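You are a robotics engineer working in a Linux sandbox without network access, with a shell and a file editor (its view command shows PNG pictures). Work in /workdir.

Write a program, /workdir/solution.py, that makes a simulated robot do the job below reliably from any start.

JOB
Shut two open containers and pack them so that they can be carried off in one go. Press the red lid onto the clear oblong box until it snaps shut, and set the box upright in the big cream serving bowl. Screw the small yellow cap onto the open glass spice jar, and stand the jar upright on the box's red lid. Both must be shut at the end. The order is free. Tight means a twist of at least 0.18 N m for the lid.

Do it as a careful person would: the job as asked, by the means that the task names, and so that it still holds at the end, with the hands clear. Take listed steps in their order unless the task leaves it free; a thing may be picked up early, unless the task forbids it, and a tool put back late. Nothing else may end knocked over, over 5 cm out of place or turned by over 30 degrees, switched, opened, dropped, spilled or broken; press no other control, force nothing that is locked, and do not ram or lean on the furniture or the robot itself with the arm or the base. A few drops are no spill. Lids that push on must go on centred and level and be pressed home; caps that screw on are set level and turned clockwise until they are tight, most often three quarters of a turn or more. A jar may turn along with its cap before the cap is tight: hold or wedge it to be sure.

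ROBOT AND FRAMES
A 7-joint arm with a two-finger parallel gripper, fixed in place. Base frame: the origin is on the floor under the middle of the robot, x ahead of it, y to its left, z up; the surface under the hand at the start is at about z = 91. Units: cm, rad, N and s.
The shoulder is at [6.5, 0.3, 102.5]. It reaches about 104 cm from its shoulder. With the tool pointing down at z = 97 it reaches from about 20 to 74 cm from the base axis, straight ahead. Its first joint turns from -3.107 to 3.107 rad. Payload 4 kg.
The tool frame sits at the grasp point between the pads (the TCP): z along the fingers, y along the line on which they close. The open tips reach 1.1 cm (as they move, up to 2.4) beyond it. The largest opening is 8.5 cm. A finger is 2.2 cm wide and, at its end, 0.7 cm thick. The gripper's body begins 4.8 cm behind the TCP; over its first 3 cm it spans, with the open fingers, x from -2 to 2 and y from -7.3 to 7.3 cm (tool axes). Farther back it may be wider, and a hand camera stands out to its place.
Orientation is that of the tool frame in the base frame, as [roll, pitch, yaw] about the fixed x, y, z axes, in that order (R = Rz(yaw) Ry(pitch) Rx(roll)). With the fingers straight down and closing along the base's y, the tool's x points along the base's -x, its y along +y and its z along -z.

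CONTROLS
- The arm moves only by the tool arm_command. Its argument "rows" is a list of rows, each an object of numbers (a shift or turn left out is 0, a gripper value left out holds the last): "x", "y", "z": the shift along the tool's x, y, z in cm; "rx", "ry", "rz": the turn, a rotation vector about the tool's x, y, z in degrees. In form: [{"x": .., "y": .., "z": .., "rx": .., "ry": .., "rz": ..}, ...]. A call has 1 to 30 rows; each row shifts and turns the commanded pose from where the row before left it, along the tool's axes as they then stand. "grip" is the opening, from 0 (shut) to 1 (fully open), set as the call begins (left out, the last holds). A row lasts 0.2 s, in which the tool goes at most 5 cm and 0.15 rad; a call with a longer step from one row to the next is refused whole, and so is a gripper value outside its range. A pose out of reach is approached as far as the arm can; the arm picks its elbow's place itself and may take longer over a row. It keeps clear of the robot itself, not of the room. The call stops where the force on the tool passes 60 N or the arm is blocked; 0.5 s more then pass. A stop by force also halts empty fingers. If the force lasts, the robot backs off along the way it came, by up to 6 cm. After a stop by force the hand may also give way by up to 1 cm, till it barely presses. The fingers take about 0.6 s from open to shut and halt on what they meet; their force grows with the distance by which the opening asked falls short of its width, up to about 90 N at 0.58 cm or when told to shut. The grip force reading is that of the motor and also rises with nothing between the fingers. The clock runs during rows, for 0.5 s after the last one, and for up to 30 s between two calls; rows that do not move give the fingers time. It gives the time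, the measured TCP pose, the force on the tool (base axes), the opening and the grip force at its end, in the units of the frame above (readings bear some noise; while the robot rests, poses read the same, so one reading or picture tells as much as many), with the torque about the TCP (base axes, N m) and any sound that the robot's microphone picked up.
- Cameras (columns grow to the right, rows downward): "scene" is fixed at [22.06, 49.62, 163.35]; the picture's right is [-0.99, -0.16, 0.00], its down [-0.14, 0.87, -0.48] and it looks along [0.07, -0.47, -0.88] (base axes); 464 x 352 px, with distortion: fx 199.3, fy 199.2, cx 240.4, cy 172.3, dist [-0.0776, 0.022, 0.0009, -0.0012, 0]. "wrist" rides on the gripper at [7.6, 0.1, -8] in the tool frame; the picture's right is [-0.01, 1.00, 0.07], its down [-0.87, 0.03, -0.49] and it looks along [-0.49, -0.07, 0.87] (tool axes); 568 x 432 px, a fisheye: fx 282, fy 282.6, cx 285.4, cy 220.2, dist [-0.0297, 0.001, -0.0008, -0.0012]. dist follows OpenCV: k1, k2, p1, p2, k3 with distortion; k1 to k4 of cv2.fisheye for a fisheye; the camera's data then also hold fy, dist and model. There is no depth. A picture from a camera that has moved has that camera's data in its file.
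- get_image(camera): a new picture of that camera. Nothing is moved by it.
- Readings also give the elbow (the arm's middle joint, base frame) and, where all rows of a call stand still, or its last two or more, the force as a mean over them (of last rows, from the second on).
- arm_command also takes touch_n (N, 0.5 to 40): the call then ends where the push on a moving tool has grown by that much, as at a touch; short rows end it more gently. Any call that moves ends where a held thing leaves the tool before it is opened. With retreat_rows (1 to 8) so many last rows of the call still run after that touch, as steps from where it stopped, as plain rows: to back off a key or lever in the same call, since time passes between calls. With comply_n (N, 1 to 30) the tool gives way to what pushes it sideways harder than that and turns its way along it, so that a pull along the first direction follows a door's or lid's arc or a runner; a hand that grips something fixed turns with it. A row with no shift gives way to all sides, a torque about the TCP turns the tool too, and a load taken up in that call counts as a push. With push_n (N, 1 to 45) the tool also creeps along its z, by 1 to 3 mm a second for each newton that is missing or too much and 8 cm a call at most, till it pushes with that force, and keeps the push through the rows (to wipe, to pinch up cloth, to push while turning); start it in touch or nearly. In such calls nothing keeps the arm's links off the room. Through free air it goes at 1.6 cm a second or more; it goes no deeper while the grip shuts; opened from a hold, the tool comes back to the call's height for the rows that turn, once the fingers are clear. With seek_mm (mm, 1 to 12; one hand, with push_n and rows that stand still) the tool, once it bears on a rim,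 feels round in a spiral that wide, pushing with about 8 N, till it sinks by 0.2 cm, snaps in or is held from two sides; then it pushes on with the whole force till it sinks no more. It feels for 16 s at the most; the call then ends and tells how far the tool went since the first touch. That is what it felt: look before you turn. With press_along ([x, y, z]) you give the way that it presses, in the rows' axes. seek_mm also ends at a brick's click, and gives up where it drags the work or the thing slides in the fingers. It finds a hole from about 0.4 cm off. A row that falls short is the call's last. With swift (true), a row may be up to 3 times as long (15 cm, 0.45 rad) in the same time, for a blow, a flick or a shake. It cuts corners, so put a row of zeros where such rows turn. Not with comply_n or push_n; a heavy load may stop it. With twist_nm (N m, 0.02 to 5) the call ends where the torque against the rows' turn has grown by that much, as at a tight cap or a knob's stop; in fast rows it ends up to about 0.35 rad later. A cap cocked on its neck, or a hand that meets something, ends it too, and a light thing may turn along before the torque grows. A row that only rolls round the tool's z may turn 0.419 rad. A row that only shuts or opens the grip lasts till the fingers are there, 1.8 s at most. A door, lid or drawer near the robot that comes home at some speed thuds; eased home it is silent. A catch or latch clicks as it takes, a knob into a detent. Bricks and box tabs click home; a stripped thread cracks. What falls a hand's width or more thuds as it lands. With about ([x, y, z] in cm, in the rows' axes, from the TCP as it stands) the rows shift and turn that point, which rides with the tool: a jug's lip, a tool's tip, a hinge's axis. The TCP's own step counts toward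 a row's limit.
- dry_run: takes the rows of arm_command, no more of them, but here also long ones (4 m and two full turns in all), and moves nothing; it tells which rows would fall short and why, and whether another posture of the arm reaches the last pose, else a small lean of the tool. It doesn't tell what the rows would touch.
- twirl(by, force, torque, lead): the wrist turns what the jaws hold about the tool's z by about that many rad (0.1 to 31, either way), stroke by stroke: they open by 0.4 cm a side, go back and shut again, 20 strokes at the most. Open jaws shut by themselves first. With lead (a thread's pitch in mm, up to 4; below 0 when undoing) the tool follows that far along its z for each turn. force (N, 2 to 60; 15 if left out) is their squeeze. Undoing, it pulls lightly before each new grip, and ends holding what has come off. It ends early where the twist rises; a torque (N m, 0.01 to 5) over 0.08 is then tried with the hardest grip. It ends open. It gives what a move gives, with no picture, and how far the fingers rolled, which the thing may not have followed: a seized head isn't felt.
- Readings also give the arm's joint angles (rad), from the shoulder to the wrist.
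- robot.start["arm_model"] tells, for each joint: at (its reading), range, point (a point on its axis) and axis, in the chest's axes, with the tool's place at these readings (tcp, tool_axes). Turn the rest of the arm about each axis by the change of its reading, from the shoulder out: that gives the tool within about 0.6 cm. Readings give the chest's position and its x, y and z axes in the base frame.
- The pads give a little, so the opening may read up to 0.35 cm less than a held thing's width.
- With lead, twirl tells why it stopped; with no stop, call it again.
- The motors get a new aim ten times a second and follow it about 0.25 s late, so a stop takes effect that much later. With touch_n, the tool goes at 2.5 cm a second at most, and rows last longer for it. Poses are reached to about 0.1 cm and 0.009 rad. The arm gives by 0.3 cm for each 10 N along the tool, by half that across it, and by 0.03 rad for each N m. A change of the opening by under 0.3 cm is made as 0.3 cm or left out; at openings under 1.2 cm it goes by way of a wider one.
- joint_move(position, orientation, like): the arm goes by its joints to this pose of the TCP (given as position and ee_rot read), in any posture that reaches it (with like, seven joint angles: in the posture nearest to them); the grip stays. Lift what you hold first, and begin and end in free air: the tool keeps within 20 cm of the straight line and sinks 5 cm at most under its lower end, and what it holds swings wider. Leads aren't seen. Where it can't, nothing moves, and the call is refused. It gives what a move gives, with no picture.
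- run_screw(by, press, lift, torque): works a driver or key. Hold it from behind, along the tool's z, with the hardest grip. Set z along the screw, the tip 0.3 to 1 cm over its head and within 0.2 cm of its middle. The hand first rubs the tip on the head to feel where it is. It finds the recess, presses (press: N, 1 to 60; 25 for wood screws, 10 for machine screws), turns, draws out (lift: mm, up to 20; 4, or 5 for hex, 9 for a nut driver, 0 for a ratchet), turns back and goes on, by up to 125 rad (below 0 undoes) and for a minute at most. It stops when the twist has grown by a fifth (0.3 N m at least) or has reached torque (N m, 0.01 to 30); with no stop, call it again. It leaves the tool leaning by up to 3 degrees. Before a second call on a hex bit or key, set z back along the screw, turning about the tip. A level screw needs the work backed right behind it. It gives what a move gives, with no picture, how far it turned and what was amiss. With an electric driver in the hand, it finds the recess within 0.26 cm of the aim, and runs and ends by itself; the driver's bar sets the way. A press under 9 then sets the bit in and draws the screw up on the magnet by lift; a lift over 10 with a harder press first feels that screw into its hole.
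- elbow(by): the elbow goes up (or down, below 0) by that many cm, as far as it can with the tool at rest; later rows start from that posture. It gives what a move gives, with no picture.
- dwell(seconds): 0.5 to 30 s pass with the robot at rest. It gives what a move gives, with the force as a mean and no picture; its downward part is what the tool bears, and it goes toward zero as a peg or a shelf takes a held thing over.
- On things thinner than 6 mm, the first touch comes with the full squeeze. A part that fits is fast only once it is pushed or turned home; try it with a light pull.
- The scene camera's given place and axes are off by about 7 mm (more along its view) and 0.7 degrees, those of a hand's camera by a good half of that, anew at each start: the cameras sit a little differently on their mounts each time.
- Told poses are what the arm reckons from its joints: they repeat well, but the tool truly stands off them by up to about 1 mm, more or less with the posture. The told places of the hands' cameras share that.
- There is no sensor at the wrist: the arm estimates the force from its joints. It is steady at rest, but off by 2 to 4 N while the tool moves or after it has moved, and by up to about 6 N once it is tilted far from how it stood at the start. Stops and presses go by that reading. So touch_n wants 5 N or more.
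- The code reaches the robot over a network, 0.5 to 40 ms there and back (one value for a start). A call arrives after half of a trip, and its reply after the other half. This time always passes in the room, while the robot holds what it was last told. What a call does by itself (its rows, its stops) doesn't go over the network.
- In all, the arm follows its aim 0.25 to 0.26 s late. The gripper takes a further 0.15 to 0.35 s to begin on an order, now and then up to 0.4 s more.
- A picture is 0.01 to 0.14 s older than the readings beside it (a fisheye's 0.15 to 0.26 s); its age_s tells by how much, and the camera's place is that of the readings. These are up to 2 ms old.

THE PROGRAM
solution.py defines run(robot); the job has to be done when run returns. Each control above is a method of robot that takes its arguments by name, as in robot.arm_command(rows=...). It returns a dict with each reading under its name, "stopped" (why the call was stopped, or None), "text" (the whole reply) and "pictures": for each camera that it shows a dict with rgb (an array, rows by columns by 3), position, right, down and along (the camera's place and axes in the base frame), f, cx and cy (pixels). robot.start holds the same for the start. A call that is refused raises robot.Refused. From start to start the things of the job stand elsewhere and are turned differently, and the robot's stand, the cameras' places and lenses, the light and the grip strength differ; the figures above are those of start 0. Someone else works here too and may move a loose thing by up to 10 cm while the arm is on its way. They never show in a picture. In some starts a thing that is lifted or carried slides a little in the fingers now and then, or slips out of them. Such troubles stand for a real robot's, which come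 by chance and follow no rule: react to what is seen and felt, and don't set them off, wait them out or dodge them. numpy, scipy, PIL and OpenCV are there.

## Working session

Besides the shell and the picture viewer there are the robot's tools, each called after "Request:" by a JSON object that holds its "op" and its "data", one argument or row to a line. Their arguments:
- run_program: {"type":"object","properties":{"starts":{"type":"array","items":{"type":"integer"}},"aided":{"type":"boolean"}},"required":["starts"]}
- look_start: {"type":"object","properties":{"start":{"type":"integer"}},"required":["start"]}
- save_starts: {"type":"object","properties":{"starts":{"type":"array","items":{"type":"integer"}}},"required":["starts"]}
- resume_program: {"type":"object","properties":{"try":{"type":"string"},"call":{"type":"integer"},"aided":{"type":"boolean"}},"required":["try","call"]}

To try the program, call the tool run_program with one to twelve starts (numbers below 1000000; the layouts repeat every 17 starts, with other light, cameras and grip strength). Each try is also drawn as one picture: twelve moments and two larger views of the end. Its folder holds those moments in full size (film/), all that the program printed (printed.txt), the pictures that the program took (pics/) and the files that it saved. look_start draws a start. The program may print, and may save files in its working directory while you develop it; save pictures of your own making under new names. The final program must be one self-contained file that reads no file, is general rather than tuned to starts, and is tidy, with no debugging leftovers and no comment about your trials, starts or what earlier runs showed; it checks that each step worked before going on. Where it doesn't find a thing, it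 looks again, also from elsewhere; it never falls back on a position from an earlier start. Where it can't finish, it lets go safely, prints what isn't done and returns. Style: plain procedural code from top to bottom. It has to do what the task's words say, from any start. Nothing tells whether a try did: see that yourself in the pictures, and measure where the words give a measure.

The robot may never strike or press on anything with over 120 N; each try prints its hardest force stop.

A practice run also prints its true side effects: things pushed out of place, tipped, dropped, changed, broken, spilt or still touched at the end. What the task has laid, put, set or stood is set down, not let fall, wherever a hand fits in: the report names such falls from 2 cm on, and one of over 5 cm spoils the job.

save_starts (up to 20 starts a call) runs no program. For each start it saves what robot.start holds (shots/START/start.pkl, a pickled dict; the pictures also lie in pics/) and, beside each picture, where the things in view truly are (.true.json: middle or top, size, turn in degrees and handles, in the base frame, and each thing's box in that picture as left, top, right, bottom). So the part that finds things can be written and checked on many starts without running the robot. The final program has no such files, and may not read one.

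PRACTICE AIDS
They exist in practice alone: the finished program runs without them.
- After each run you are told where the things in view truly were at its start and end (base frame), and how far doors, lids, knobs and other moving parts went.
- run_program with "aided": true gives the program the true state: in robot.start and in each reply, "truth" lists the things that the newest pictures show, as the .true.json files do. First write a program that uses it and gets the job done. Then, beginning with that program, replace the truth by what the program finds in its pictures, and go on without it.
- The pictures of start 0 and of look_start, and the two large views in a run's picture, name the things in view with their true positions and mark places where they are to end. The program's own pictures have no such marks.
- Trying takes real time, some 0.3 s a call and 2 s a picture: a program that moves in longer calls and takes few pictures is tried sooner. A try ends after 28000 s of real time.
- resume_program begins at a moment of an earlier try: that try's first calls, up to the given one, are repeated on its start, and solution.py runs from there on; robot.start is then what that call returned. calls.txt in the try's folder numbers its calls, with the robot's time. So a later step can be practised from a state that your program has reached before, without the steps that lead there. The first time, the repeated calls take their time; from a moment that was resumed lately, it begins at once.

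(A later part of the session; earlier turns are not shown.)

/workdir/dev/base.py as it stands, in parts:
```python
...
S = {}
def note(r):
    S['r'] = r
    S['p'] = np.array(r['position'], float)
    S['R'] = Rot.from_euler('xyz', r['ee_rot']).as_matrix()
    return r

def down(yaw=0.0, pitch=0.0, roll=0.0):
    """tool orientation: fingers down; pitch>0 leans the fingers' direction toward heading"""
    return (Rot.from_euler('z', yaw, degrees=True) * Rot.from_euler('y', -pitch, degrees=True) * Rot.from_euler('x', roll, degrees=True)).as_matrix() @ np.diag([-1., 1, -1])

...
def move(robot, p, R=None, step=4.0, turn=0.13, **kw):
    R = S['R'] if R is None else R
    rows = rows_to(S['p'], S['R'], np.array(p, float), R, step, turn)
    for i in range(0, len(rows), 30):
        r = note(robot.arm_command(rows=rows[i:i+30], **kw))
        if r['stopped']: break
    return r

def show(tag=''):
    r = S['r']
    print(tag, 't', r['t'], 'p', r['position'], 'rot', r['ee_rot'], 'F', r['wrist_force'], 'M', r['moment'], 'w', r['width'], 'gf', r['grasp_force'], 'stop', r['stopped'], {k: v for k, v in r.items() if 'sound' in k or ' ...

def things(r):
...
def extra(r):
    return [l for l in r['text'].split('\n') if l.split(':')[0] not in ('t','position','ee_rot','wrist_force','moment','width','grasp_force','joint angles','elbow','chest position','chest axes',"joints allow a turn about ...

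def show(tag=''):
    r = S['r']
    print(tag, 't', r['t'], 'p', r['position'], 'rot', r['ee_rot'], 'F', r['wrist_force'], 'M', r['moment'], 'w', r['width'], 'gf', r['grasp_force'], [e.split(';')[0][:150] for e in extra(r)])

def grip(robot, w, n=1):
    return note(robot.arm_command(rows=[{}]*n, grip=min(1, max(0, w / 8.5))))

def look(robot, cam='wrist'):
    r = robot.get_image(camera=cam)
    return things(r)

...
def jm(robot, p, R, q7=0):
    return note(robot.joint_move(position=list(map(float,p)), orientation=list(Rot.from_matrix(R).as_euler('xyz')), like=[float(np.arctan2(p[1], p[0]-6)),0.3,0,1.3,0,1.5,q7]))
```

Request:
{"op": "run_program", "data": {
  "starts": [0],
  "aided": true
}}

```text
start 0: the program ran to its end; ended at 26 s after 26 calls; force stops 0; side effects: none; picture: runs/007_start0/film.png
truly, at the start (base frame, cm): food box middle [70.9, 6.1, 94.0], turned -81.0 degrees; serving bowl top [57.6, -26.8, 91.8], turned 74.0 degrees; cumin jar middle [50.4, 13.0, 96.0], turned -9.0 degrees; lid middle [49.5, 41.2, 92.8], turned -108.0 degrees; lid middle [47.0, -0.4, 91.9], turned -37.0 degrees; serving bowl middle [57.6, -26.8, 96.0], turned 74.0 degrees; pepper mill head middle [64.9, 25.2, 105.3], turned to 0.0 degrees (shut 0.0, open 360.0); salt shaker middle [68.6, 18.7, 95.4], turned -56.0 degrees; pepper mill middle [64.9, 25.2, 96.9], turned -47.0 degrees
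truly, at the end (base frame, cm): food box middle [70.9, 6.1, 94.0], turned -81.0 degrees; serving bowl top [57.6, -26.8, 91.8], turned 74.0 degrees; cumin jar middle [50.4, 13.0, 96.0], turned -9.0 degrees; lid middle [49.5, 41.2, 92.8], turned -108.0 degrees; pepper mill head middle [64.9, 25.2, 105.3], turned to 0.0 degrees (shut 0.0, open 360.0); pepper mill middle [64.9, 25.2, 96.9], turned -47.0 degrees; lid middle [47.0, -0.4, 91.9], turned -37.0 degrees; salt shaker middle [68.6, 18.7, 95.4], turned -56.0 degrees; potato masher middle [71.2, 41.7, 94.0], turned 104.0 degrees
truly, parts that move: pepper mill head turns from 0 (shut) to 360 (open) degrees: 0 at the start, 0 to 0 on the way, 0 at the end
 t 7.0 p [35.57, 37.12, 96.06] rot [3.14, 0.874, 2.82] F [-1.4, -2.4, 0.9] M [0.32, 0.11, 0.21] w 8.52 gf 0.0 []
 t 8.5 p [43.65, 34.46, 95.21] rot [3.14, 0.99, 2.826] F [-0.6, -1.8, 1.7] M [0.36, 0.43, 0.25] w 8.52 gf 0.0 []
[33.22 37.93 93.16]
 t 9.8 p [43.58, 34.42, 95.31] rot [-3.136, 1.063, 2.833] F [-0.2, -2.0, 2.1] M [0.4, 0.58, 0.32] w 8.52 gf 0.1 []
[33.34 37.83 92.45]
 t 10.8 p [44.06, 35.87, 95.38] rot [3.138, 1.051, 2.824] F [-1.4, -4.4, 1.1] M [0.41, 0.31, 0.47] w 8.52 gf 0.0 []
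[33.79 39.3  92.65]
 t 12.5 p [42.33, 30.67, 95.21] rot [3.136, 1.014, 2.828] F [-1.4, -3.4, 1.8] M [0.48, 0.29, 0.38] w 8.52 gf 0.0 []
[31.97 34.07 92.9 ]
 t 16.4 p [45.0, 19.86, 110.05] rot [-3.138, -0.002, 2.091] F [0.0, -1.3, -1.8] M [0.03, -0.13, 0.02] w 8.52 gf 0.1 []
0.5 [0.58 0.51 0.58]
0.1 [0.1  0.14 0.09]
0.05 [-0.   -0.01 -0.02]
0.05 [0.09 0.03 0.12]
-0.05 [-0.01  0.   -0.01]
-0.05 [-0.09 -0.04 -0.11]
-0.05 [-0.12 -0.03 -0.1 ]
-0.1 [-0.05 -0.13  0.  ]
0 [0.02 0.01 0.  ]
0 [0.   0.   0.01]
-0.5 [-0.47 -0.5  -0.61]
2 [1.94 1.98 2.06]
-2 [-1.96 -2.04 -2.  ]
```

```bash
cd /workdir; d=$(ls -d runs/* | tail -1); python3 -c "
import cv2,numpy as np,glob
fs=sorted(glob.glob('$d/pics/*wrist.png'))[1:]
def c(f,x0,y0,w,h,s): return (255*(cv2.resize(cv2.imread(f)[y0:y0+h,x0:x0+w],None,fx=s,fy=s,interpolation=cv2.INTER_CUBIC)[::-1,::-1]/255.)**0.6).astype(np.uint8)
i=[c(f,x,160,160,100,4) for f,x in zip(fs,(220,220,190,300))]
cv2.imwrite('pics/a.png',np.vstack([np.hstack(i[:2]),np.hstack(i[2:])]))"
```

```text
(no output)
```

View /workdir/pics/a.png

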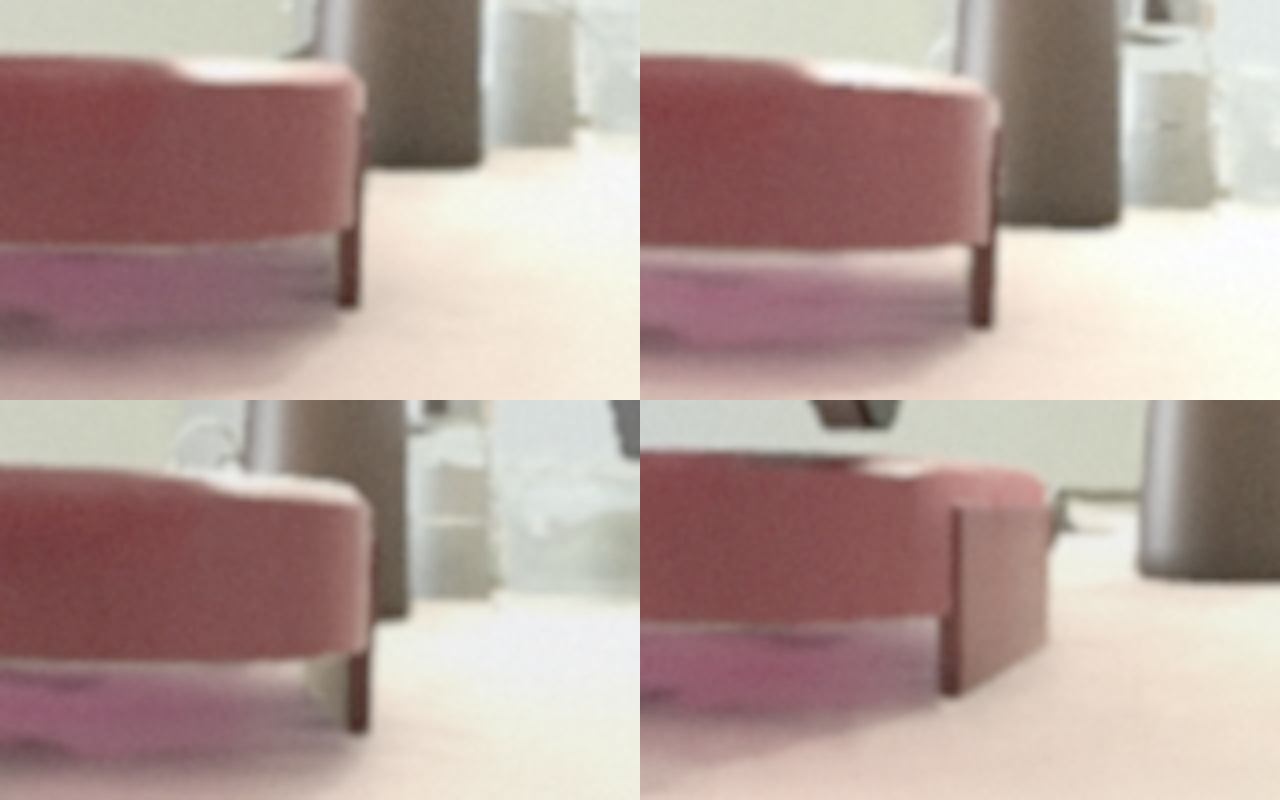

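```bash
cd /workdir; cat >> dev/base.py <<'EOF'

def fine(robot, p, R, tol=0.04, step=2.0, n=4):
    p = np.array(p, float)
    move(robot, p, R, step=step)
    for i in range(n):
        if np.abs(S['p'] - p).max() <= tol: break
        move(robot, S['p'] + 0.8 * (p - S['p']), R if i == 0 else None)

def st(tag='', names=('lid', 'food box')):
    r = S['r']; T = things(r)
    print(tag, r['position'], 'F', r['wrist_force'], 'Mz', r['moment'][2], 'w', r['width'], '|', *[(T[n]['centre'], T[n]['yaw'], T[n]['tilt'], T[n].get('foot_top_z')) for n in names if n in T], [e.split(';')[0][:110] for e in extra(r) if not e.startswith(('mean', 'stops so'))])
EOF
cat > dev/e1.py <<'EOF'
def run(robot):
    note(robot.start)
    T = things(robot.start)
    lid = np.array(T['lid']['centre']); yaw = T['lid']['yaw']; tz = 91.27
    box = np.array(T['food box']['centre']); byaw = T['food box']['yaw']; bowl = np.array(T['serving bowl']['centre'])
    R = down(yaw)
    move(robot, S['p'] + [0, 0, 10])
    jm(robot, [45, 30, 115], R, 0.5)
    g = lid - R[:, 1] * 4.3
    grip(robot, 2.5)
    move(robot, [g[0], g[1], tz + 5.5], R)
    fine(robot, [g[0], g[1], tz + 4.66], R, step=0.2); st('down')
    grip(robot, 0); st('shut')
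    move(robot, [g[0], g[1], tz + 13], R, step=1.5); st('up')
    R2 = down(byaw)
    g2 = box - R2[:, 1] * 4.3
    move(robot, [g2[0], g2[1], tz + 13], R2, step=2.5)
    fine(robot, [g2[0], g2[1], tz + 11.2], R2, step=1); st('over')
    for i in range(12):
        r = note(robot.arm_command(rows=[dict(z=0.1)]*2, touch_n=6)); st()
        if r['stopped']: break
    grip(robot, 2.5); st('open')
EOF
cat dev/base.py dev/e1.py > solution.py
```

```text
(no output)
```

Request:
{"op": "run_program", "data": {
  "starts": [2],
  "aided": true
}}

```text
start 2: the program ran to its end; ended at 39 s after 30 calls; force stops 0; side effects: the hand isn't clear of food box; picture: runs/008_start2/film.png
truly, at the start (base frame, cm): food box middle [53.2, 7.3, 94.3], turned -89.0 degrees; serving bowl top [53.5, -27.3, 92.1], turned -95.0 degrees; cumin jar middle [66.1, -6.3, 96.3], turned -65.0 degrees; lid middle [48.4, 34.8, 93.1], turned -120.0 degrees; serving bowl middle [53.5, -27.3, 96.3], turned -95.0 degrees; lid middle [42.2, -2.1, 92.2], turned -57.0 degrees
truly, at the end (base frame, cm): food box middle [53.3, 7.3, 94.3], turned -89.0 degrees; cumin jar middle [66.1, -6.3, 96.3], turned -65.0 degrees; lid middle [53.3, 7.3, 97.3], turned -89.0 degrees; lid middle [42.2, -2.1, 92.2], turned -57.0 degrees; pepper mill middle [61.0, 18.7, 97.2], turned -133.0 degrees; pepper mill head middle [61.0, 18.7, 105.6], turned to 0.0 degrees (shut 0.0, open 360.0); salt shaker middle [67.3, 11.7, 95.7], turned -84.0 degrees; serving bowl middle [53.5, -27.3, 96.3], turned -95.0 degrees; potato masher middle [67.3, 43.7, 94.2], turned 111.0 degrees; peeled avocado half middle [87.6, -9.8, 93.2]; peeled avocado half middle [84.9, -16.7, 93.2]
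truly, parts that move: pepper mill head turns from 0 (shut) to 360 (open) degrees: 0 at the start, 0 to 0 on the way, 0 at the end
, 93.9]) ([53.2, 7.3, 94.3], -89.0, 0, [91.3, 97.3]) []
shut [44.71, 36.89, 95.99] F [0.1, -3.0, -1.5] Mz -0.09 w 1.2 | ([48.4, 34.8, 93.1], -120.0, 0, [92.3, 93.9]) ([53.2, 7.3, 94.3], -89.0, 0, [91.3, 97.3]) []
up [44.65, 37.05, 104.29] F [-1.0, -3.5, -3.5] Mz -0.12 w 1.2 | ([48.4, 34.9, 101.4], -120.0, 1, [100.5, 102.3]) ([53.2, 7.3, 94.3], -89.0, 0, [91.3, 97.3]) []
over [48.85, 7.22, 102.56] F [-1.4, -3.0, -1.1] Mz -0.12 w 1.2 | ([53.1, 7.3, 99.6], -89.0, 1, [98.7, 100.6]) ([53.2, 7.3, 94.3], -89.0, 0, [91.3, 97.3]) []
 [48.87, 7.21, 102.34] F [-1.8, -3.5, -1.0] Mz -0.13 w 1.2 | ([53.1, 7.3, 99.4], -89.0, 1, [98.4, 100.3]) ([53.2, 7.3, 94.3], -89.0, 0, [91.3, 97.3]) []
 [48.86, 7.21, 102.11] F [-2.7, -2.8, -0.8] Mz -0.16 w 1.2 | ([53.1, 7.3, 99.2], -89.0, 1, [98.2, 100.1]) ([53.2, 7.3, 94.3], -89.0, 0, [91.3, 97.3]) []
 [48.88, 7.21, 101.94] F [-2.7, -1.6, -1.0] Mz -0.15 w 1.2 | ([53.1, 7.3, 99.0], -89.0, 1, [98.0, 100.0]) ([53.2, 7.3, 94.3], -89.0, 0, [91.3, 97.3]) []
 [48.87, 7.2, 101.68] F [-0.4, -2.3, -0.3] Mz -0.04 w 1.2 | ([53.1, 7.3, 98.8], -89.0, 1, [97.8, 99.7]) ([53.2, 7.3, 94.3], -89.0, 0, [91.3, 97.3]) []
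 [48.87, 7.2, 101.58] F [0.4, -3.5, -0.9] Mz -0.13 w 1.2 | ([53.1, 7.3, 98.6], -89.0, 1, [97.7, 99.6]) ([53.2, 7.3, 94.3], -89.0, 0, [91.3, 97.3]) []
 [48.87, 7.22, 101.31] F [-0.1, -2.4, -0.6] Mz -0.08 w 1.2 | ([53.1, 7.3, 98.3], -89.0, 1, [97.4, 99.3]) ([53.2, 7.3, 94.3], -89.0, 0, [91.3, 97.3]) []
 [48.88, 7.24, 101.18] F [-2.5, -0.9, -1.0] Mz -0.15 w 1.2 | ([53.2, 7.3, 98.2], -89.0, 1, [97.3, 99.2]) ([53.2, 7.3, 94.3], -89.0, 0, [91.3, 97.3]) []
 [48.89, 7.17, 101.08] F [-1.7, -1.8, 2.6] Mz 0.04 w 1.2 | ([53.2, 7.3, 98.2], -89.0, 0, [97.3, 99.0]) ([53.2, 7.3, 94.3], -89.0, 0, [91.3, 97.3]) []
 [48.89, 7.18, 101.06] F [-3.0, -2.0, 3.4] Mz 0.02 w 1.2 | ([53.2, 7.3, 98.2], -89.0, 0, [97.3, 99.0]) ([53.2, 7.3, 94.3], -89.0, 0, [91.3, 97.3]) []
 [49.03, 7.18, 100.75] F [0.0, -1.7, 4.0] Mz -0.12 w 1.2 | ([53.3, 7.3, 98.0], -89.0, 2, [97.0, 99.0]) ([53.3, 7.3, 94.4], -90.0, 2, [91.2, 97.5]) []
 [49.01, 7.16, 100.68] F [-1.0, -3.2, 3.7] Mz -0.11 w 1.2 | ([53.4, 7.3, 97.9], -89.0, 2, [96.9, 99.0]) ([53.3, 7.3, 94.4], -90.0, 2, [91.2, 97.6]) []
 [48.94, 7.17, 100.47] F [-0.5, -3.3, 5.6] Mz -0.18 w 1.2 | ([53.3, 7.3, 97.9], -89.0, 4, [96.7, 99.0]) ([53.3, 7.3, 94.4], -89.0, 1, [91.2, 97.5]) []
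open [48.92, 7.15, 100.52] F [0.7, -1.7, -0.6] Mz 0.0 w 2.56 | ([53.3, 7.3, 97.3], -89.0, 0, [96.5, 98.2]) ([53.3, 7.3, 94.3], -89.0, 0, [91.3, 97.3]) []
```

```bash
cd /workdir; cat > dev/e1.py <<'EOF'
def run(robot):
    note(robot.start)
    T = look(robot); tz = 91.27
    box = np.array(T['food box']['centre']); byaw = T['food box']['yaw']; bowl = np.array([53.5, -27.3, 96])
    R = down(byaw)
    move(robot, S['p'] + [0, 0, 1], R, step=1)
    move(robot, [box[0], box[1], tz + 9.8], R, step=1, grip=0); st()
    move(robot, [box[0], box[1], tz + 7.5], R, step=0.1, touch_n=5); st('touch')
    for f in (10, 15, 20, 25, 30, 35, 45):
        r = note(robot.arm_command(rows=[{}]*5, push_n=f)); st(f'push {f}')
        if 'snap' in r['text']: print({k: v for k, v in r.items() if k not in ('truth', 'text')}); break
    move(robot, S['p'] + [0, 0, 2], R, step=1); st()
    box = np.array(things(S['r'])['lid']['centre'])
    g = box - R[:, 1] * 4.3
    grip(robot, 2.5)
    move(robot, [g[0], g[1], tz + 10], R)
    fine(robot, [g[0], g[1], 98.03 + 1.97], R, step=0.2); st('down')
    grip(robot, 0); st('shut')
    move(robot, [g[0], g[1], tz + 21], R, step=1.5); st('up')
    note(robot.dwell(seconds=10)); st()
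    g = bowl - R[:, 1] * 4.3
    move(robot, [g[0], g[1], tz + 21], R, step=2.5); st('over')
    look(robot)
    move(robot, [g[0], g[1], tz + 12], R, step=1); st('in')
    for i in range(16):
        r = note(robot.arm_command(rows=[dict(z=0.1)]*2, touch_n=6)); st()
        if r['stopped'] or r['wrist_force'][2] > 3: break
    grip(robot, 2.5); st('open')
    move(robot, S['p'] + [0, 0, 10], R, step=1); st()
    look(robot)
EOF
cat dev/base.py dev/e1.py > solution.py
```

```text
(no output)
```

Request:
{"op": "resume_program", "data": {
  "try": "008_start2",
  "call": 30,
  "aided": true
}}

```text
start 2: the program ran to its end; ended at 83 s after 26 calls; force stops 0; side effects: none; picture: runs/009_start2/film.png
truly, at the start (base frame, cm): food box middle [53.2, 7.3, 94.3], turned -89.0 degrees; serving bowl top [53.5, -27.3, 92.1], turned -95.0 degrees; cumin jar middle [66.1, -6.3, 96.3], turned -65.0 degrees; lid middle [48.4, 34.8, 93.1], turned -120.0 degrees; serving bowl middle [53.5, -27.3, 96.3], turned -95.0 degrees; lid middle [42.2, -2.1, 92.2], turned -57.0 degrees
truly, at the end (base frame, cm): cumin jar middle [66.1, -6.3, 96.3], turned -65.0 degrees; lid middle [53.6, -27.3, 99.6], turned -89.0 degrees; serving bowl middle [53.5, -27.3, 96.3], turned -95.0 degrees; lid middle [42.2, -2.1, 92.2], turned -57.0 degrees; peeled avocado half middle [84.9, -16.7, 93.2]; sponge middle [80.9, -46.8, 92.9]
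truly, parts that move: pepper mill head turns from 0 (shut) to 360 (open) degrees: 0 at the start, 0 to 0 on the way, 0 at the end; citrus press lever turns from 143 (shut) to 0 (open) degrees: -0 at the start, -0 to -0 on the way, -0 at the end
 0.024, 1.255, 1.422], 'elbow': [23.81, 1.59, 140.6], "joints allow a turn about the tool's z of": [5.411, -2.618], 'chest position': [-0.04, -0.01, 102.48], 'chest axes': [[1.0, 0.0, 0.0004], [0.0, 1.0, 0.0001], [-0.0004, -0.0001, 1.0]], 'heard': 'snap', 'pictures': {}}
 [53.27, 7.31, 101.11] F [-0.7, -4.1, -0.3] Mz -0.26 w 0.0 | ([53.3, 7.3, 97.2], -89.0, 0, [96.4, 98.0]) ([53.3, 7.3, 94.3], -89.0, 0, [91.3, 97.3]) []
down [49.01, 7.19, 100.01] F [-1.0, -2.4, 0.1] Mz -0.05 w 2.48 | ([53.3, 7.3, 97.2], -89.0, 0, [96.4, 98.0]) ([53.3, 7.3, 94.3], -89.0, 0, [91.3, 97.3]) []
shut [49.04, 7.15, 100.09] F [-0.2, -4.1, -0.8] Mz -0.18 w 1.2 | ([53.3, 7.3, 97.2], -89.0, 0, [96.4, 98.0]) ([53.3, 7.3, 94.3], -89.0, 0, [91.3, 97.3]) []
up [48.95, 7.34, 112.11] F [-1.0, -3.9, -3.1] Mz -0.08 w 1.2 | ([53.2, 7.4, 109.2], -89.0, 1, [108.3, 110.1]) ([53.2, 7.4, 106.3], -89.0, 1, [103.2, 109.4]) []
 [48.94, 7.32, 112.07] F [-1.3, -4.0, -2.7] Mz -0.08 w 1.2 | ([53.2, 7.4, 109.2], -89.0, 1, [108.2, 110.1]) ([53.2, 7.4, 106.2], -89.0, 1, [103.1, 109.4]) []
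over [49.21, -27.44, 112.26] F [-0.4, -0.8, -3.1] Mz -0.09 w 1.2 | ([53.5, -27.4, 109.4], -89.0, 0, [108.4, 110.3]) ([53.5, -27.4, 106.4], -89.0, 0, [103.3, 109.5]) []
in [49.27, -27.28, 103.28] F [-0.3, -3.0, -2.1] Mz 0.0 w 1.2 | ([53.6, -27.2, 100.4], -89.0, 0, [99.5, 101.3]) ([53.6, -27.2, 97.5], -89.0, 0, [94.4, 100.6]) []
 [49.26, -27.3, 103.11] F [-0.4, -2.9, -0.6] Mz -0.02 w 1.2 | ([53.6, -27.2, 100.2], -89.0, 0, [99.3, 101.1]) ([53.6, -27.3, 97.3], -89.0, 0, [94.2, 100.4]) []
 [49.25, -27.3, 102.85] F [-2.4, -2.9, -1.5] Mz -0.09 w 1.2 | ([53.5, -27.2, 100.0], -89.0, 0, [99.1, 100.9]) ([53.5, -27.2, 97.1], -89.0, 0, [94.0, 100.2]) []
 [49.27, -27.33, 102.7] F [-3.6, -2.7, -2.1] Mz -0.11 w 1.2 | ([53.6, -27.2, 99.8], -89.0, 0, [98.9, 100.7]) ([53.6, -27.3, 96.9], -89.0, 0, [93.8, 100.0]) []
 [49.27, -27.36, 102.55] F [-1.8, -4.8, -1.0] Mz -0.08 w 1.2 | ([53.6, -27.3, 99.6], -89.0, 0, [98.7, 100.5]) ([53.6, -27.3, 96.7], -89.0, 0, [93.7, 99.8]) []
 [49.26, -27.4, 102.51] F [-2.6, -4.0, 4.4] Mz -0.05 w 1.2 | ([53.6, -27.3, 99.6], -89.0, 0, [98.7, 100.5]) ([53.6, -27.3, 96.7], -89.0, 0, [93.6, 99.8]) []
open [49.26, -27.4, 102.51] F [-1.7, -4.0, 1.4] Mz -0.06 w 2.56 | ([53.6, -27.3, 99.6], -89.0, 0, [98.7, 100.5]) ([53.6, -27.3, 96.7], -89.0, 0, [93.6, 99.8]) []
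 [49.27, -27.34, 112.28] F [-1.0, -3.4, -1.6] Mz -0.02 w 2.56 | ([53.6, -27.3, 99.6], -89.0, 0, [98.7, 100.5]) ([53.6, -27.3, 96.7], -89.0, 0, [93.6, 99.8]) []
```

```bash
cd /workdir; d=$(ls -d runs/* | tail -1); head -16 $d/printed.txt
```

```text
 [53.24, 7.27, 101.06] F [0.3, -3.3, -1.0] Mz -0.04 w 0.0 | ([53.3, 7.3, 97.3], -89.0, 0, [96.5, 98.2]) ([53.3, 7.3, 94.3], -89.0, 0, [91.3, 97.3]) []
touch [53.21, 7.32, 100.12] F [-2.1, -3.1, -1.3] Mz -0.18 w 0.0 | ([53.3, 7.3, 97.3], -89.0, 0, [96.5, 98.2]) ([53.3, 7.3, 94.3], -89.0, 0, [91.3, 97.3]) ['stopped in row 14: the force on the tool changed by as much as was asked']
push 10 [53.25, 7.32, 100.08] F [-5.9, -4.1, 10.8] Mz -0.18 w 0.0 | ([53.3, 7.3, 97.3], -89.0, 0, [96.5, 98.1]) ([53.3, 7.3, 94.3], -89.0, 0, [91.3, 97.3]) []
push 15 [53.24, 7.3, 99.97] F [-6.9, -3.5, 12.9] Mz -0.17 w 0.0 | ([53.3, 7.3, 97.2], -89.0, 0, [96.4, 98.0]) ([53.3, 7.3, 94.3], -89.0, 0, [91.3, 97.3]) ['heard: snap']
{'stopped': None, 't': 48.1, 'position': [53.24, 7.3, 99.97], 'ee_rot': [3.138, 0.0, 1.595], 'wrist_force': [-6.9, -3.5, 12.9], 'mean force': [-6.92, -4.08, 13.33], 'moment': [0.5, -0.04, -0.17], 'width': 0.0, 'grasp_force': 69.9, 'joint angles': [0.117, 0.44, -0.052, 1.445, 0.024, 1.255, 1.422], 'elbow': [23.81, 1.59, 140.6], "joints allow a turn about the tool's z of": [5.411, -2.618], 'chest position': [-0.04, -0.01, 102.48], 'chest axes': [[1.0, 0.0, 0.0004], [0.0, 1.0, 0.0001], [-0.0004, -0.0001, 1.0]], 'heard': 'snap', 'pictures': {}}
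 [53.27, 7.31, 101.11] F [-0.7, -4.1, -0.3] Mz -0.26 w 0.0 | ([53.3, 7.3, 97.2], -89.0, 0, [96.4, 98.0]) ([53.3, 7.3, 94.3], -89.0, 0, [91.3, 97.3]) []
down [49.01, 7.19, 100.01] F [-1.0, -2.4, 0.1] Mz -0.05 w 2.48 | ([53.3, 7.3, 97.2], -89.0, 0, [96.4, 98.0]) ([53.3, 7.3, 94.3], -89.0, 0, [91.3, 97.3]) []
shut [49.04, 7.15, 100.09] F [-0.2, -4.1, -0.8] Mz -0.18 w 1.2 | ([53.3, 7.3, 97.2], -89.0, 0, [96.4, 98.0]) ([53.3, 7.3, 94.3], -89.0, 0, [91.3, 97.3]) []
up [48.95, 7.34, 112.11] F [-1.0, -3.9, -3.1] Mz -0.08 w 1.2 | ([53.2, 7.4, 109.2], -89.0, 1, [108.3, 110.1]) ([53.2, 7.4, 106.3], -89.0, 1, [103.2, 109.4]) []
 [48.94, 7.32, 112.07] F [-1.3, -4.0, -2.7] Mz -0.08 w 1.2 | ([53.2, 7.4, 109.2], -89.0, 1, [108.2, 110.1]) ([53.2, 7.4, 106.2], -89.0, 1, [103.1, 109.4]) []
over [49.21, -27.44, 112.26] F [-0.4, -0.8, -3.1] Mz -0.09 w 1.2 | ([53.5, -27.4, 109.4], -89.0, 0, [108.4, 110.3]) ([53.5, -27.4, 106.4], -89.0, 0, [103.3, 109.5]) []
in [49.27, -27.28, 103.28] F [-0.3, -3.0, -2.1] Mz 0.0 w 1.2 | ([53.6, -27.2, 100.4], -89.0, 0, [99.5, 101.3]) ([53.6, -27.2, 97.5], -89.0, 0, [94.4, 100.6]) []
 [49.26, -27.3, 103.11] F [-0.4, -2.9, -0.6] Mz -0.02 w 1.2 | ([53.6, -27.2, 100.2], -89.0, 0, [99.3, 101.1]) ([53.6, -27.3, 97.3], -89.0, 0, [94.2, 100.4]) []
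 [49.25, -27.3, 102.85] F [-2.4, -2.9, -1.5] Mz -0.09 w 1.2 | ([53.5, -27.2, 100.0], -89.0, 0, [99.1, 100.9]) ([53.5, -27.2, 97.1], -89.0, 0, [94.0, 100.2]) []
 [49.27, -27.33, 102.7] F [-3.6, -2.7, -2.1] Mz -0.11 w 1.2 | ([53.6, -27.2, 99.8], -89.0, 0, [98.9, 100.7]) ([53.6, -27.3, 96.9], -89.0, 0, [93.8, 100.0]) []
 [49.27, -27.36, 102.55] F [-1.8, -4.8, -1.0] Mz -0.08 w 1.2 | ([53.6, -27.3, 99.6], -89.0, 0, [98.7, 100.5]) ([53.6, -27.3, 96.7], -89.0, 0, [93.7, 99.8]) []
```

```bash
cd /workdir; cat > dev/e1.py <<'EOF'
def run(robot):
    note(robot.start)
    N = ('cap', 'cumin jar')
    T = things(robot.start); tz = 91.27
    cap = np.array(T['cap']['centre']); jar = np.array(T['cumin jar']['centre'])
    R = down(150)
    move(robot, S['p'] + [0, 0, 10])
    jm(robot, [cap[0], cap[1], 115], R, 0)
    grip(robot, 6.0)
    move(robot, [cap[0], cap[1], tz + 6], R)
    look(robot)
    fine(robot, [cap[0], cap[1], tz + 2.55], R, step=0.7); st('down', N)
    grip(robot, 3.4); st('shut', N); show()
    move(robot, [cap[0], cap[1], tz + 15], R, step=2); st('up', N)
    R = down(-100)
    move(robot, [jar[0], jar[1], tz + 15], R, step=3)
    fine(robot, [jar[0], jar[1], tz + 13], R, step=1); look(robot); st('over', N); print(S['r']['text'])
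    move(robot, [jar[0], jar[1], tz + 10.5], R, step=0.1, touch_n=5); st('touch', N)
    look(robot)
    note(robot.arm_command(rows=[{}]*5, push_n=10)); st('push', N)
    for i in range(9):
        r = note(robot.arm_command(rows=[dict(rz=6)]*5+[{}]*3, push_n=10, twist_nm=0.4)); st('turn', N)
        if r['stopped']: break
    print(S['r']['text'])
EOF
cat dev/base.py dev/e1.py > solution.py
```

```text
(no output)
```

Request:
{"op": "run_program", "data": {
  "starts": [2],
  "aided": true
}}

```text
start 2: the program ran to its end; ended at 46 s after 27 calls; force stops 0; side effects: cumin jar/cap is still touched; picture: runs/010_start2/film.png
truly, at the start (base frame, cm): food box middle [53.2, 7.3, 94.3], turned -89.0 degrees; serving bowl top [53.5, -27.3, 92.1], turned -95.0 degrees; cumin jar middle [66.1, -6.3, 96.3], turned -65.0 degrees; lid middle [48.4, 34.8, 93.1], turned -120.0 degrees; serving bowl middle [53.5, -27.3, 96.3], turned -95.0 degrees; lid middle [42.2, -2.1, 92.2], turned -57.0 degrees
truly, at the end (base frame, cm): food box middle [53.2, 7.3, 94.3], turned -89.0 degrees; serving bowl top [53.5, -27.3, 92.1], turned -95.0 degrees; cumin jar middle [66.2, -6.4, 96.3], turned -74.0 degrees; lid middle [48.4, 34.8, 93.1], turned -120.0 degrees; lid middle [66.1, -6.4, 100.7], turned 143.0 degrees; salt shaker middle [67.3, 11.7, 95.7], turned -84.0 degrees; peeled avocado half middle [84.9, -16.7, 93.2]; peeled avocado half middle [87.6, -9.8, 93.2]; peeled avocado half middle [89.1, -13.4, 95.3]; serving bowl middle [53.5, -27.3, 96.3], turned -95.0 degrees; pepper mill head middle [61.0, 18.7, 105.6], turned to 0.0 degrees (shut 0.0, open 360.0); pepper mill middle [61.0, 18.7, 97.2], turned -133.0 degrees; avocado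 chunk middle [89.4, -17.8, 93.9]; clear food tub middle [91.6, -15.6, 94.9], turned -84.0 degrees; citrus press lever middle [93.9, 1.2, 104.3], turned to -0.0 degrees (shut 143.0, open 0.0); white tub lid middle [91.7, -15.7, 91.8], turned -84.0 degrees
truly, parts that move: pepper mill head turns from 0 (shut) to 360 (open) degrees: 0 at the start, 0 to 0 on the way, 0 at the end; citrus press lever turns from 143 (shut) to 0 (open) degrees: -0 at the start, -0 to -0 on the way, -0 at the end
94]
elbow: [34.8, -3.68, 133.0]
joints allow a turn about the tool's z of: [4.887, -1.745]
chest position: [0.0, 0.0, 102.48]
chest axes: [[1.0, 0.0, 0.0], [0.0, 1.0, 0.0], [0.0, 0.0, 1.0]]
touch [66.14, -6.33, 103.83] F [-1.0, -3.3, -1.2] Mz 0.07 w 3.84 | ([66.2, -6.2, 102.2], 53.0, 0, [101.3, 103.1]) ([66.1, -6.3, 96.3], -65.0, 0, [91.3, 101.3]) ['stopped in row 11: the force on the tool changed by as much as was asked']
push [66.14, -6.34, 103.83] F [-1.4, -3.3, 10.1] Mz 0.08 w 3.84 | ([66.2, -6.2, 102.2], 53.0, 1, [101.2, 103.1]) ([66.1, -6.3, 96.3], -65.0, 0, [91.3, 101.3]) []
turn [66.14, -6.42, 102.64] F [-4.8, -4.9, 10.0] Mz 0.03 w 3.84 | ([66.2, -6.3, 101.0], 23.0, 0, [100.1, 101.9]) ([66.2, -6.3, 96.3], -74.0, 0, [91.3, 101.3]) []
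turn [66.14, -6.39, 102.61] F [-2.0, -4.4, 8.8] Mz -0.07 w 3.84 | ([66.2, -6.3, 101.0], -7.0, 0, [100.1, 101.9]) ([66.2, -6.3, 96.3], -74.0, 0, [91.3, 101.3]) []
turn [66.11, -6.37, 102.58] F [-1.5, -0.9, 10.3] Mz -0.09 w 3.84 | ([66.2, -6.3, 100.9], -37.0, 0, [100.0, 101.8]) ([66.2, -6.3, 96.3], -74.0, 0, [91.3, 101.3]) []
turn [66.13, -6.33, 102.55] F [-2.2, -0.9, 9.2] Mz -0.09 w 3.84 | ([66.2, -6.4, 100.9], -67.0, 0, [100.0, 101.8]) ([66.2, -6.4, 96.3], -74.0, 0, [91.3, 101.3]) []
turn [66.18, -6.3, 102.5] F [-2.6, -2.6, 10.2] Mz -0.18 w 3.84 | ([66.2, -6.4, 100.9], -97.0, 0, [100.0, 101.8]) ([66.2, -6.4, 96.3], -74.0, 0, [91.3, 101.3]) []
turn [66.21, -6.31, 102.47] F [-1.6, -1.3, 10.4] Mz 0.02 w 3.84 | ([66.2, -6.4, 100.8], -127.0, 0, [99.9, 101.7]) ([66.2, -6.4, 96.3], -74.0, 0, [91.3, 101.3]) []
turn [66.2, -6.33, 102.45] F [-0.2, -4.3, 10.0] Mz -0.11 w 3.84 | ([66.2, -6.4, 100.8], -157.0, 1, [99.9, 101.7]) ([66.2, -6.4, 96.3], -74.0, 0, [91.3, 101.3]) []
turn [66.24, -6.36, 102.4] F [0.4, -2.4, 9.4] Mz -0.21 w 3.84 | ([66.2, -6.4, 100.8], 173.0, 0, [99.8, 101.7]) ([66.2, -6.4, 96.3], -74.0, 0, [91.3, 101.3]) []
turn [66.2, -6.41, 102.38] F [-0.7, -3.4, 9.0] Mz -0.16 w 3.84 | ([66.1, -6.4, 100.7], 143.0, 1, [99.8, 101.7]) ([66.2, -6.4, 96.3], -74.0, 1, [91.2, 101.3]) []
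t: 45.5
position: [66.2, -6.41, 102.38]
ee_rot: [3.14, 0.01, 2.964]
wrist_force: [-0.7, -3.4, 9.0]
mean force: [-0.65, -3.34, 9.18]
moment: [0.67, -0.05, -0.16]
width: 3.84
grasp_force: 44.8
joint angles: [0.197, 0.829, 0.864, 0.833, -0.602, 1.662, -2.915]
elbow: [36.91, 5.4, 130.5]
joints allow a turn about the tool's z of: [0.175, -6.283]
chest position: [-0.02, 0.0, 102.48]
chest axes: [[1.0, 0.0, 0.0002], [0.0, 1.0, 0.0], [-0.0002, 0.0, 1.0]]
```

```bash
cd /workdir; cat > dev/e1.py <<'EOF'
def run(robot):
    note(robot.start)
    N = ('cap', 'cumin jar')
    look(robot)
    grip(robot, 5); st('open', N)
    note(robot.arm_command(rows=[dict(rz=-20)]*14)); st('back', N)
    grip(robot, 0); st('shut', N)
    note(robot.arm_command(rows=[{}]*5, push_n=10)); st('push', N)
    for i in range(8):
        r = note(robot.arm_command(rows=[dict(rz=3)]*5+[{}]*1, push_n=10)); st('turn', N)
    for f in (20, 30, 40):
        note(robot.arm_command(rows=[{}]*5, push_n=f)); st('push', N)
        for i in range(3):
            r = note(robot.arm_command(rows=[dict(rz=3)]*4+[{}]*1, push_n=f, twist_nm=0.7)); st('turn', N)
EOF
cat dev/base.py dev/e1.py > solution.py
```

```text
(no output)
```

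Request:
{"op": "resume_program", "data": {
  "try": "010_start2",
  "call": 27,
  "aided": true
}}

```text
start 2: the program ran to its end; ended at 87 s after 25 calls; force stops 0; side effects: cumin jar/cap is still touched; picture: runs/011_start2/film.png
truly, at the start (base frame, cm): food box middle [53.2, 7.3, 94.3], turned -89.0 degrees; serving bowl top [53.5, -27.3, 92.1], turned -95.0 degrees; cumin jar middle [66.1, -6.3, 96.3], turned -65.0 degrees; lid middle [48.4, 34.8, 93.1], turned -120.0 degrees; serving bowl middle [53.5, -27.3, 96.3], turned -95.0 degrees; lid middle [42.2, -2.1, 92.2], turned -57.0 degrees
truly, at the end (base frame, cm): food box middle [53.2, 7.3, 94.3], turned -89.0 degrees; serving bowl top [53.5, -27.3, 92.1], turned -95.0 degrees; cumin jar middle [66.2, -6.6, 96.3], turned 74.0 degrees; lid middle [48.4, 34.8, 93.1], turned -120.0 degrees; lid middle [66.1, -6.6, 100.7], turned -85.0 degrees; salt shaker middle [67.3, 11.7, 95.7], turned -84.0 degrees; peeled avocado half middle [84.9, -16.7, 93.2]; peeled avocado half middle [87.6, -9.8, 93.2]; peeled avocado half middle [89.1, -13.4, 95.3]; serving bowl middle [53.5, -27.3, 96.3], turned -95.0 degrees; pepper mill head middle [61.0, 18.7, 105.6], turned to 0.0 degrees (shut 0.0, open 360.0); pepper mill middle [61.0, 18.7, 97.2], turned -133.0 degrees; avocado chunk middle [89.4, -17.8, 93.9]; clear food tub middle [91.6, -15.6, 94.9], turned -84.0 degrees; tomato piece middle [91.3, -17.3, 95.6]; green chilli piece middle [91.0, -18.3, 95.6]
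truly, parts that move: pepper mill head turns from 0 (shut) to 360 (open) degrees: 0 at the start, 0 to 0 on the way, 0 at the end; citrus press lever turns from 143 (shut) to 0 (open) degrees: -0 at the start, -0 to -0 on the way, -0 at the end
.7], 68.0, 0, [99.8, 101.6]) ([66.0, -6.4, 96.3], -133.0, 0, [91.3, 101.3]) []
turn [66.01, -6.34, 101.38] F [-3.8, -3.5, 9.7] Mz -0.02 w 3.84 | ([66.0, -6.3, 100.7], 53.0, 0, [99.8, 101.6]) ([66.0, -6.3, 96.3], -148.0, 0, [91.3, 101.3]) []
turn [66.08, -6.24, 101.38] F [-4.7, -2.2, 9.5] Mz -0.02 w 3.84 | ([66.1, -6.2, 100.7], 38.0, 0, [99.8, 101.6]) ([66.1, -6.2, 96.3], -164.0, 0, [91.3, 101.3]) []
turn [66.13, -6.19, 101.38] F [-5.7, -2.6, 9.0] Mz 0.02 w 3.84 | ([66.1, -6.2, 100.7], 23.0, 0, [99.8, 101.6]) ([66.1, -6.2, 96.3], -179.0, 0, [91.3, 101.3]) []
push [66.12, -6.2, 101.38] F [-5.0, -2.8, 19.7] Mz -0.02 w 3.84 | ([66.1, -6.2, 100.7], 23.0, 0, [99.8, 101.6]) ([66.1, -6.2, 96.3], -179.0, 0, [91.3, 101.3]) []
turn [66.11, -6.31, 101.38] F [-3.9, -2.6, 19.7] Mz 0.12 w 3.84 | ([66.1, -6.3, 100.7], 11.0, 0, [99.8, 101.6]) ([66.1, -6.3, 96.3], 170.0, 0, [91.3, 101.3]) []
turn [66.13, -6.22, 101.37] F [-3.5, -2.9, 21.6] Mz 0.1 w 3.84 | ([66.1, -6.2, 100.7], -1.0, 0, [99.8, 101.6]) ([66.1, -6.2, 96.3], 158.0, 0, [91.3, 101.3]) []
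turn [66.14, -6.25, 101.37] F [-3.0, -3.0, 19.0] Mz 0.01 w 3.84 | ([66.2, -6.2, 100.7], -13.0, 0, [99.8, 101.6]) ([66.2, -6.2, 96.3], 146.0, 0, [91.3, 101.3]) []
push [66.14, -6.25, 101.37] F [-3.9, -2.9, 29.3] Mz -0.03 w 3.84 | ([66.2, -6.2, 100.7], -13.0, 0, [99.8, 101.6]) ([66.2, -6.2, 96.3], 146.0, 0, [91.3, 101.3]) []
turn [66.13, -6.37, 101.35] F [-4.4, -4.6, 31.3] Mz 0.07 w 3.84 | ([66.1, -6.3, 100.7], -25.0, 0, [99.8, 101.6]) ([66.1, -6.3, 96.3], 134.0, 0, [91.3, 101.3]) []
turn [66.11, -6.45, 101.37] F [-4.8, -4.1, 28.3] Mz 0.03 w 3.84 | ([66.1, -6.4, 100.7], -37.0, 0, [99.8, 101.6]) ([66.1, -6.4, 96.3], 122.0, 0, [91.3, 101.3]) []
turn [66.11, -6.5, 101.36] F [-6.7, -5.4, 30.4] Mz 0.17 w 3.84 | ([66.1, -6.5, 100.7], -49.0, 0, [99.8, 101.6]) ([66.1, -6.5, 96.3], 110.0, 0, [91.3, 101.3]) []
push [66.11, -6.5, 101.36] F [-7.7, -5.4, 39.5] Mz 0.11 w 3.84 | ([66.1, -6.5, 100.7], -49.0, 0, [99.8, 101.6]) ([66.2, -6.5, 96.3], 110.0, 0, [91.3, 101.3]) []
turn [66.12, -6.53, 101.36] F [-6.4, -5.6, 40.1] Mz 0.15 w 3.84 | ([66.2, -6.5, 100.7], -61.0, 0, [99.8, 101.6]) ([66.2, -6.5, 96.3], 98.0, 0, [91.3, 101.3]) []
turn [66.14, -6.59, 101.36] F [-9.2, -5.4, 40.1] Mz 0.04 w 3.84 | ([66.2, -6.6, 100.7], -73.0, 0, [99.8, 101.6]) ([66.2, -6.6, 96.3], 86.0, 0, [91.3, 101.3]) []
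turn [66.12, -6.59, 101.36] F [-6.4, -5.6, 40.3] Mz 0.1 w 3.84 | ([66.1, -6.6, 100.7], -85.0, 0, [99.8, 101.6]) ([66.2, -6.6, 96.3], 74.0, 0, [91.3, 101.3]) []
```

```bash
cd /workdir; d=$(ls -d runs/* | tail -1); head -8 $d/printed.txt
```

```text
open [66.21, -6.38, 102.4] F [-0.4, -4.6, -0.7] Mz -0.17 w 5.04 | ([66.2, -6.4, 100.7], 143.0, 0, [99.8, 101.6]) ([66.2, -6.4, 96.3], -74.0, 0, [91.3, 101.3]) []
back [66.14, -6.35, 101.42] F [-1.7, -1.5, -0.1] Mz -0.04 w 5.04 | ([66.2, -6.4, 100.7], 143.0, 0, [99.8, 101.6]) ([66.2, -6.4, 96.3], -74.0, 0, [91.3, 101.3]) []
shut [66.15, -6.35, 101.41] F [-1.7, -2.9, -1.5] Mz -0.11 w 3.84 | ([66.2, -6.4, 100.7], 143.0, 1, [99.8, 101.7]) ([66.2, -6.4, 96.3], -74.0, 0, [91.3, 101.3]) []
push [66.15, -6.34, 101.41] F [-2.3, -3.2, 9.6] Mz -0.11 w 3.84 | ([66.1, -6.3, 100.7], 143.0, 1, [99.8, 101.7]) ([66.2, -6.4, 96.3], -75.0, 1, [91.2, 101.3]) []
turn [66.12, -6.33, 101.4] F [-1.6, -3.0, 8.5] Mz -0.02 w 3.84 | ([66.1, -6.3, 100.7], 128.0, 1, [99.8, 101.7]) ([66.2, -6.3, 96.3], -75.0, 1, [91.2, 101.3]) []
turn [66.08, -6.47, 101.4] F [-0.9, -5.4, 8.7] Mz -0.12 w 3.84 | ([66.1, -6.5, 100.7], 113.0, 1, [99.8, 101.6]) ([66.1, -6.5, 96.3], -89.0, 0, [91.2, 101.3]) []
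turn [66.0, -6.42, 101.37] F [-2.6, -3.9, 10.5] Mz -0.09 w 3.84 | ([66.0, -6.4, 100.7], 98.0, 1, [99.8, 101.7]) ([66.0, -6.5, 96.3], -104.0, 0, [91.2, 101.3]) []
turn [65.98, -6.38, 101.37] F [-4.6, -5.4, 11.7] Mz -0.13 w 3.84 | ([66.0, -6.4, 100.7], 83.0, 0, [99.8, 101.6]) ([66.0, -6.4, 96.3], -119.0, 0, [91.2, 101.3]) []
```

```bash
cd /workdir; cat > dev/e1.py <<'EOF'
def run(robot):
    note(robot.start)
    N = ('cap', 'cumin jar')
    look(robot)
    L = []
    p0 = S['p'].copy()
    for f in (3, 25, 45):
        grip(robot, 5); st('open', N)
        note(robot.arm_command(rows=[dict(z=-0.01)])); st('nudge', N)
        note(robot.arm_command(rows=[dict(rz=-20)]*10)); st('back', N)
        fine(robot, p0, down(np.degrees(S['r']['ee_rot'][2]) - 180))
        grip(robot, 0); st('shut', N)
        note(robot.arm_command(rows=[{}]*5, push_n=f))
        M = []
        for i in range(25):
            r = note(robot.arm_command(rows=[dict(rz=4)]*2, push_n=f)); M.append(r['moment'][2])
            L.append((f, {k: v for k, v in r.items()}))
        st('end', N)
        print(f, np.mean(M).round(3), np.std(M).round(3), M)
    pickle.dump(L, open('log.pkl', 'wb'))
EOF
cat dev/base.py dev/e1.py > solution.py
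```

```text
(no output)
```

Request:
{"op": "resume_program", "data": {
  "try": "010_start2",
  "call": 27,
  "aided": true
}}

```text
start 2: the program ran to its end; ended at 148 s after 99 calls; force stops 0; side effects: cumin jar/cap is still touched; picture: runs/012_start2/film.png
truly, at the start (base frame, cm): food box middle [53.2, 7.3, 94.3], turned -89.0 degrees; serving bowl top [53.5, -27.3, 92.1], turned -95.0 degrees; cumin jar middle [66.1, -6.3, 96.3], turned -65.0 degrees; lid middle [48.4, 34.8, 93.1], turned -120.0 degrees; serving bowl middle [53.5, -27.3, 96.3], turned -95.0 degrees; lid middle [42.2, -2.1, 92.2], turned -57.0 degrees
truly, at the end (base frame, cm): food box middle [53.2, 7.3, 94.3], turned -89.0 degrees; serving bowl top [53.5, -27.3, 92.1], turned -95.0 degrees; cumin jar middle [66.4, -6.9, 96.3], turned 65.0 degrees; lid middle [48.4, 34.8, 93.1], turned -120.0 degrees; lid middle [66.4, -6.9, 100.7], turned -94.0 degrees; salt shaker middle [67.3, 11.7, 95.7], turned -84.0 degrees; peeled avocado half middle [84.9, -16.7, 93.2]; peeled avocado half middle [87.6, -9.8, 93.2]; peeled avocado half middle [89.1, -13.4, 95.3]; serving bowl middle [53.5, -27.3, 96.3], turned -95.0 degrees; pepper mill head middle [61.0, 18.7, 105.6], turned to 0.0 degrees (shut 0.0, open 360.0); pepper mill middle [61.0, 18.7, 97.2], turned -133.0 degrees; avocado chunk middle [89.4, -17.8, 93.9]; clear food tub middle [91.6, -15.6, 94.9], turned -84.0 degrees; citrus press lever middle [93.9, 1.2, 104.3], turned to -0.0 degrees (shut 143.0, open 0.0); white tub lid middle [91.7, -15.7, 91.8], turned -84.0 degrees
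truly, parts that move: pepper mill head turns from 0 (shut) to 360 (open) degrees: 0 at the start, 0 to 0 on the way, 0 at the end; citrus press lever turns from 143 (shut) to 0 (open) degrees: -0 at the start, -0 to -0 on the way, -0 at the end
3], -74.0, 0, [91.3, 101.3]) []
shut [66.18, -6.37, 102.47] F [-0.2, -4.2, -1.6] Mz -0.1 w 3.88 | ([66.2, -6.4, 100.7], 143.0, 0, [99.8, 101.6]) ([66.2, -6.4, 96.3], -74.0, 0, [91.3, 101.3]) []
end [66.2, -6.35, 102.45] F [0.1, -2.1, -0.4] Mz -0.04 w 3.88 | ([66.2, -6.3, 100.7], -57.0, 0, [99.8, 101.6]) ([66.2, -6.4, 96.3], 102.0, 0, [91.3, 101.3]) []
3 -0.062 0.052 [0.01, -0.07, -0.09, -0.18, -0.08, 0.03, -0.02, -0.09, -0.03, -0.07, -0.15, 0.04, -0.13, -0.06, -0.11, -0.03, -0.02, -0.07, -0.11, -0.08, -0.04, -0.01, -0.07, -0.09, -0.04]
open [66.19, -6.28, 102.21] F [-3.1, -1.5, -1.6] Mz -0.1 w 5.04 | ([66.2, -6.4, 100.7], -57.0, 0, [99.8, 101.6]) ([66.2, -6.4, 96.3], 102.0, 0, [91.3, 101.3]) []
nudge [66.2, -6.29, 102.24] F [-3.1, -1.5, -1.6] Mz -0.1 w 5.04 | ([66.2, -6.4, 100.7], -57.0, 0, [99.8, 101.6]) ([66.2, -6.4, 96.3], 102.0, 0, [91.3, 101.3]) []
back [66.21, -6.27, 102.2] F [-1.7, -2.7, -1.0] Mz -0.01 w 5.04 | ([66.2, -6.4, 100.7], -57.0, 0, [99.8, 101.6]) ([66.2, -6.4, 96.3], 102.0, 0, [91.3, 101.3]) []
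shut [66.21, -6.39, 102.39] F [-0.5, -2.0, -2.2] Mz -0.23 w 3.92 | ([66.1, -6.4, 100.7], -57.0, 0, [99.8, 101.6]) ([66.1, -6.4, 96.3], 102.0, 0, [91.3, 101.3]) []
end [66.13, -6.69, 102.36] F [-0.7, -7.0, 23.3] Mz 0.03 w 3.92 | ([66.2, -6.7, 100.7], 104.0, 0, [99.8, 101.6]) ([66.2, -6.7, 96.3], -98.0, 0, [91.3, 101.3]) []
25 0.048 0.062 [0.12, 0.05, 0.01, 0.16, 0.01, 0.07, -0.03, 0.01, 0.0, -0.05, 0.22, 0.09, 0.07, 0.05, 0.02, 0.11, 0.07, 0.03, 0.05, 0.01, 0.02, 0.08, 0.06, -0.07, 0.03]
open [66.18, -6.71, 102.36] F [-1.2, -2.5, -4.5] Mz -0.17 w 4.96 | ([66.3, -6.7, 100.7], 104.0, 0, [99.8, 101.6]) ([66.3, -6.7, 96.3], -98.0, 0, [91.3, 101.3]) []
nudge [66.17, -6.41, 100.41] F [-0.7, -2.1, -2.8] Mz -0.02 w 4.96 | ([66.3, -6.7, 100.7], 104.0, 0, [99.8, 101.6]) ([66.3, -6.7, 96.3], -98.0, 0, [91.3, 101.3]) []
back [66.16, -6.44, 100.39] F [1.9, -2.3, -1.5] Mz -0.13 w 4.96 | ([66.3, -6.7, 100.7], 105.0, 0, [99.8, 101.6]) ([66.3, -6.7, 96.3], -96.0, 0, [91.3, 101.3]) []
shut [66.19, -6.42, 102.45] F [-3.1, -3.6, -1.5] Mz -0.17 w 3.92 | ([66.3, -6.4, 100.8], 105.0, 2, [99.8, 101.7]) ([66.3, -6.5, 96.3], -96.0, 2, [91.2, 101.4]) []
end [66.39, -6.88, 102.28] F [-1.6, -6.9, 44.3] Mz 0.26 w 3.92 | ([66.4, -6.9, 100.7], -94.0, 0, [99.8, 101.6]) ([66.4, -6.9, 96.3], 65.0, 0, [91.3, 101.3]) []
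45 0.104 0.096 [0.07, -0.06, -0.04, 0.06, 0.05, -0.04, 0.19, 0.07, 0.06, 0.07, 0.11, 0.06, 0.1, 0.05, 0.07, 0.32, 0.28, 0.21, 0.07, 0.11, 0.13, 0.09, 0.06, 0.25, 0.26]
```

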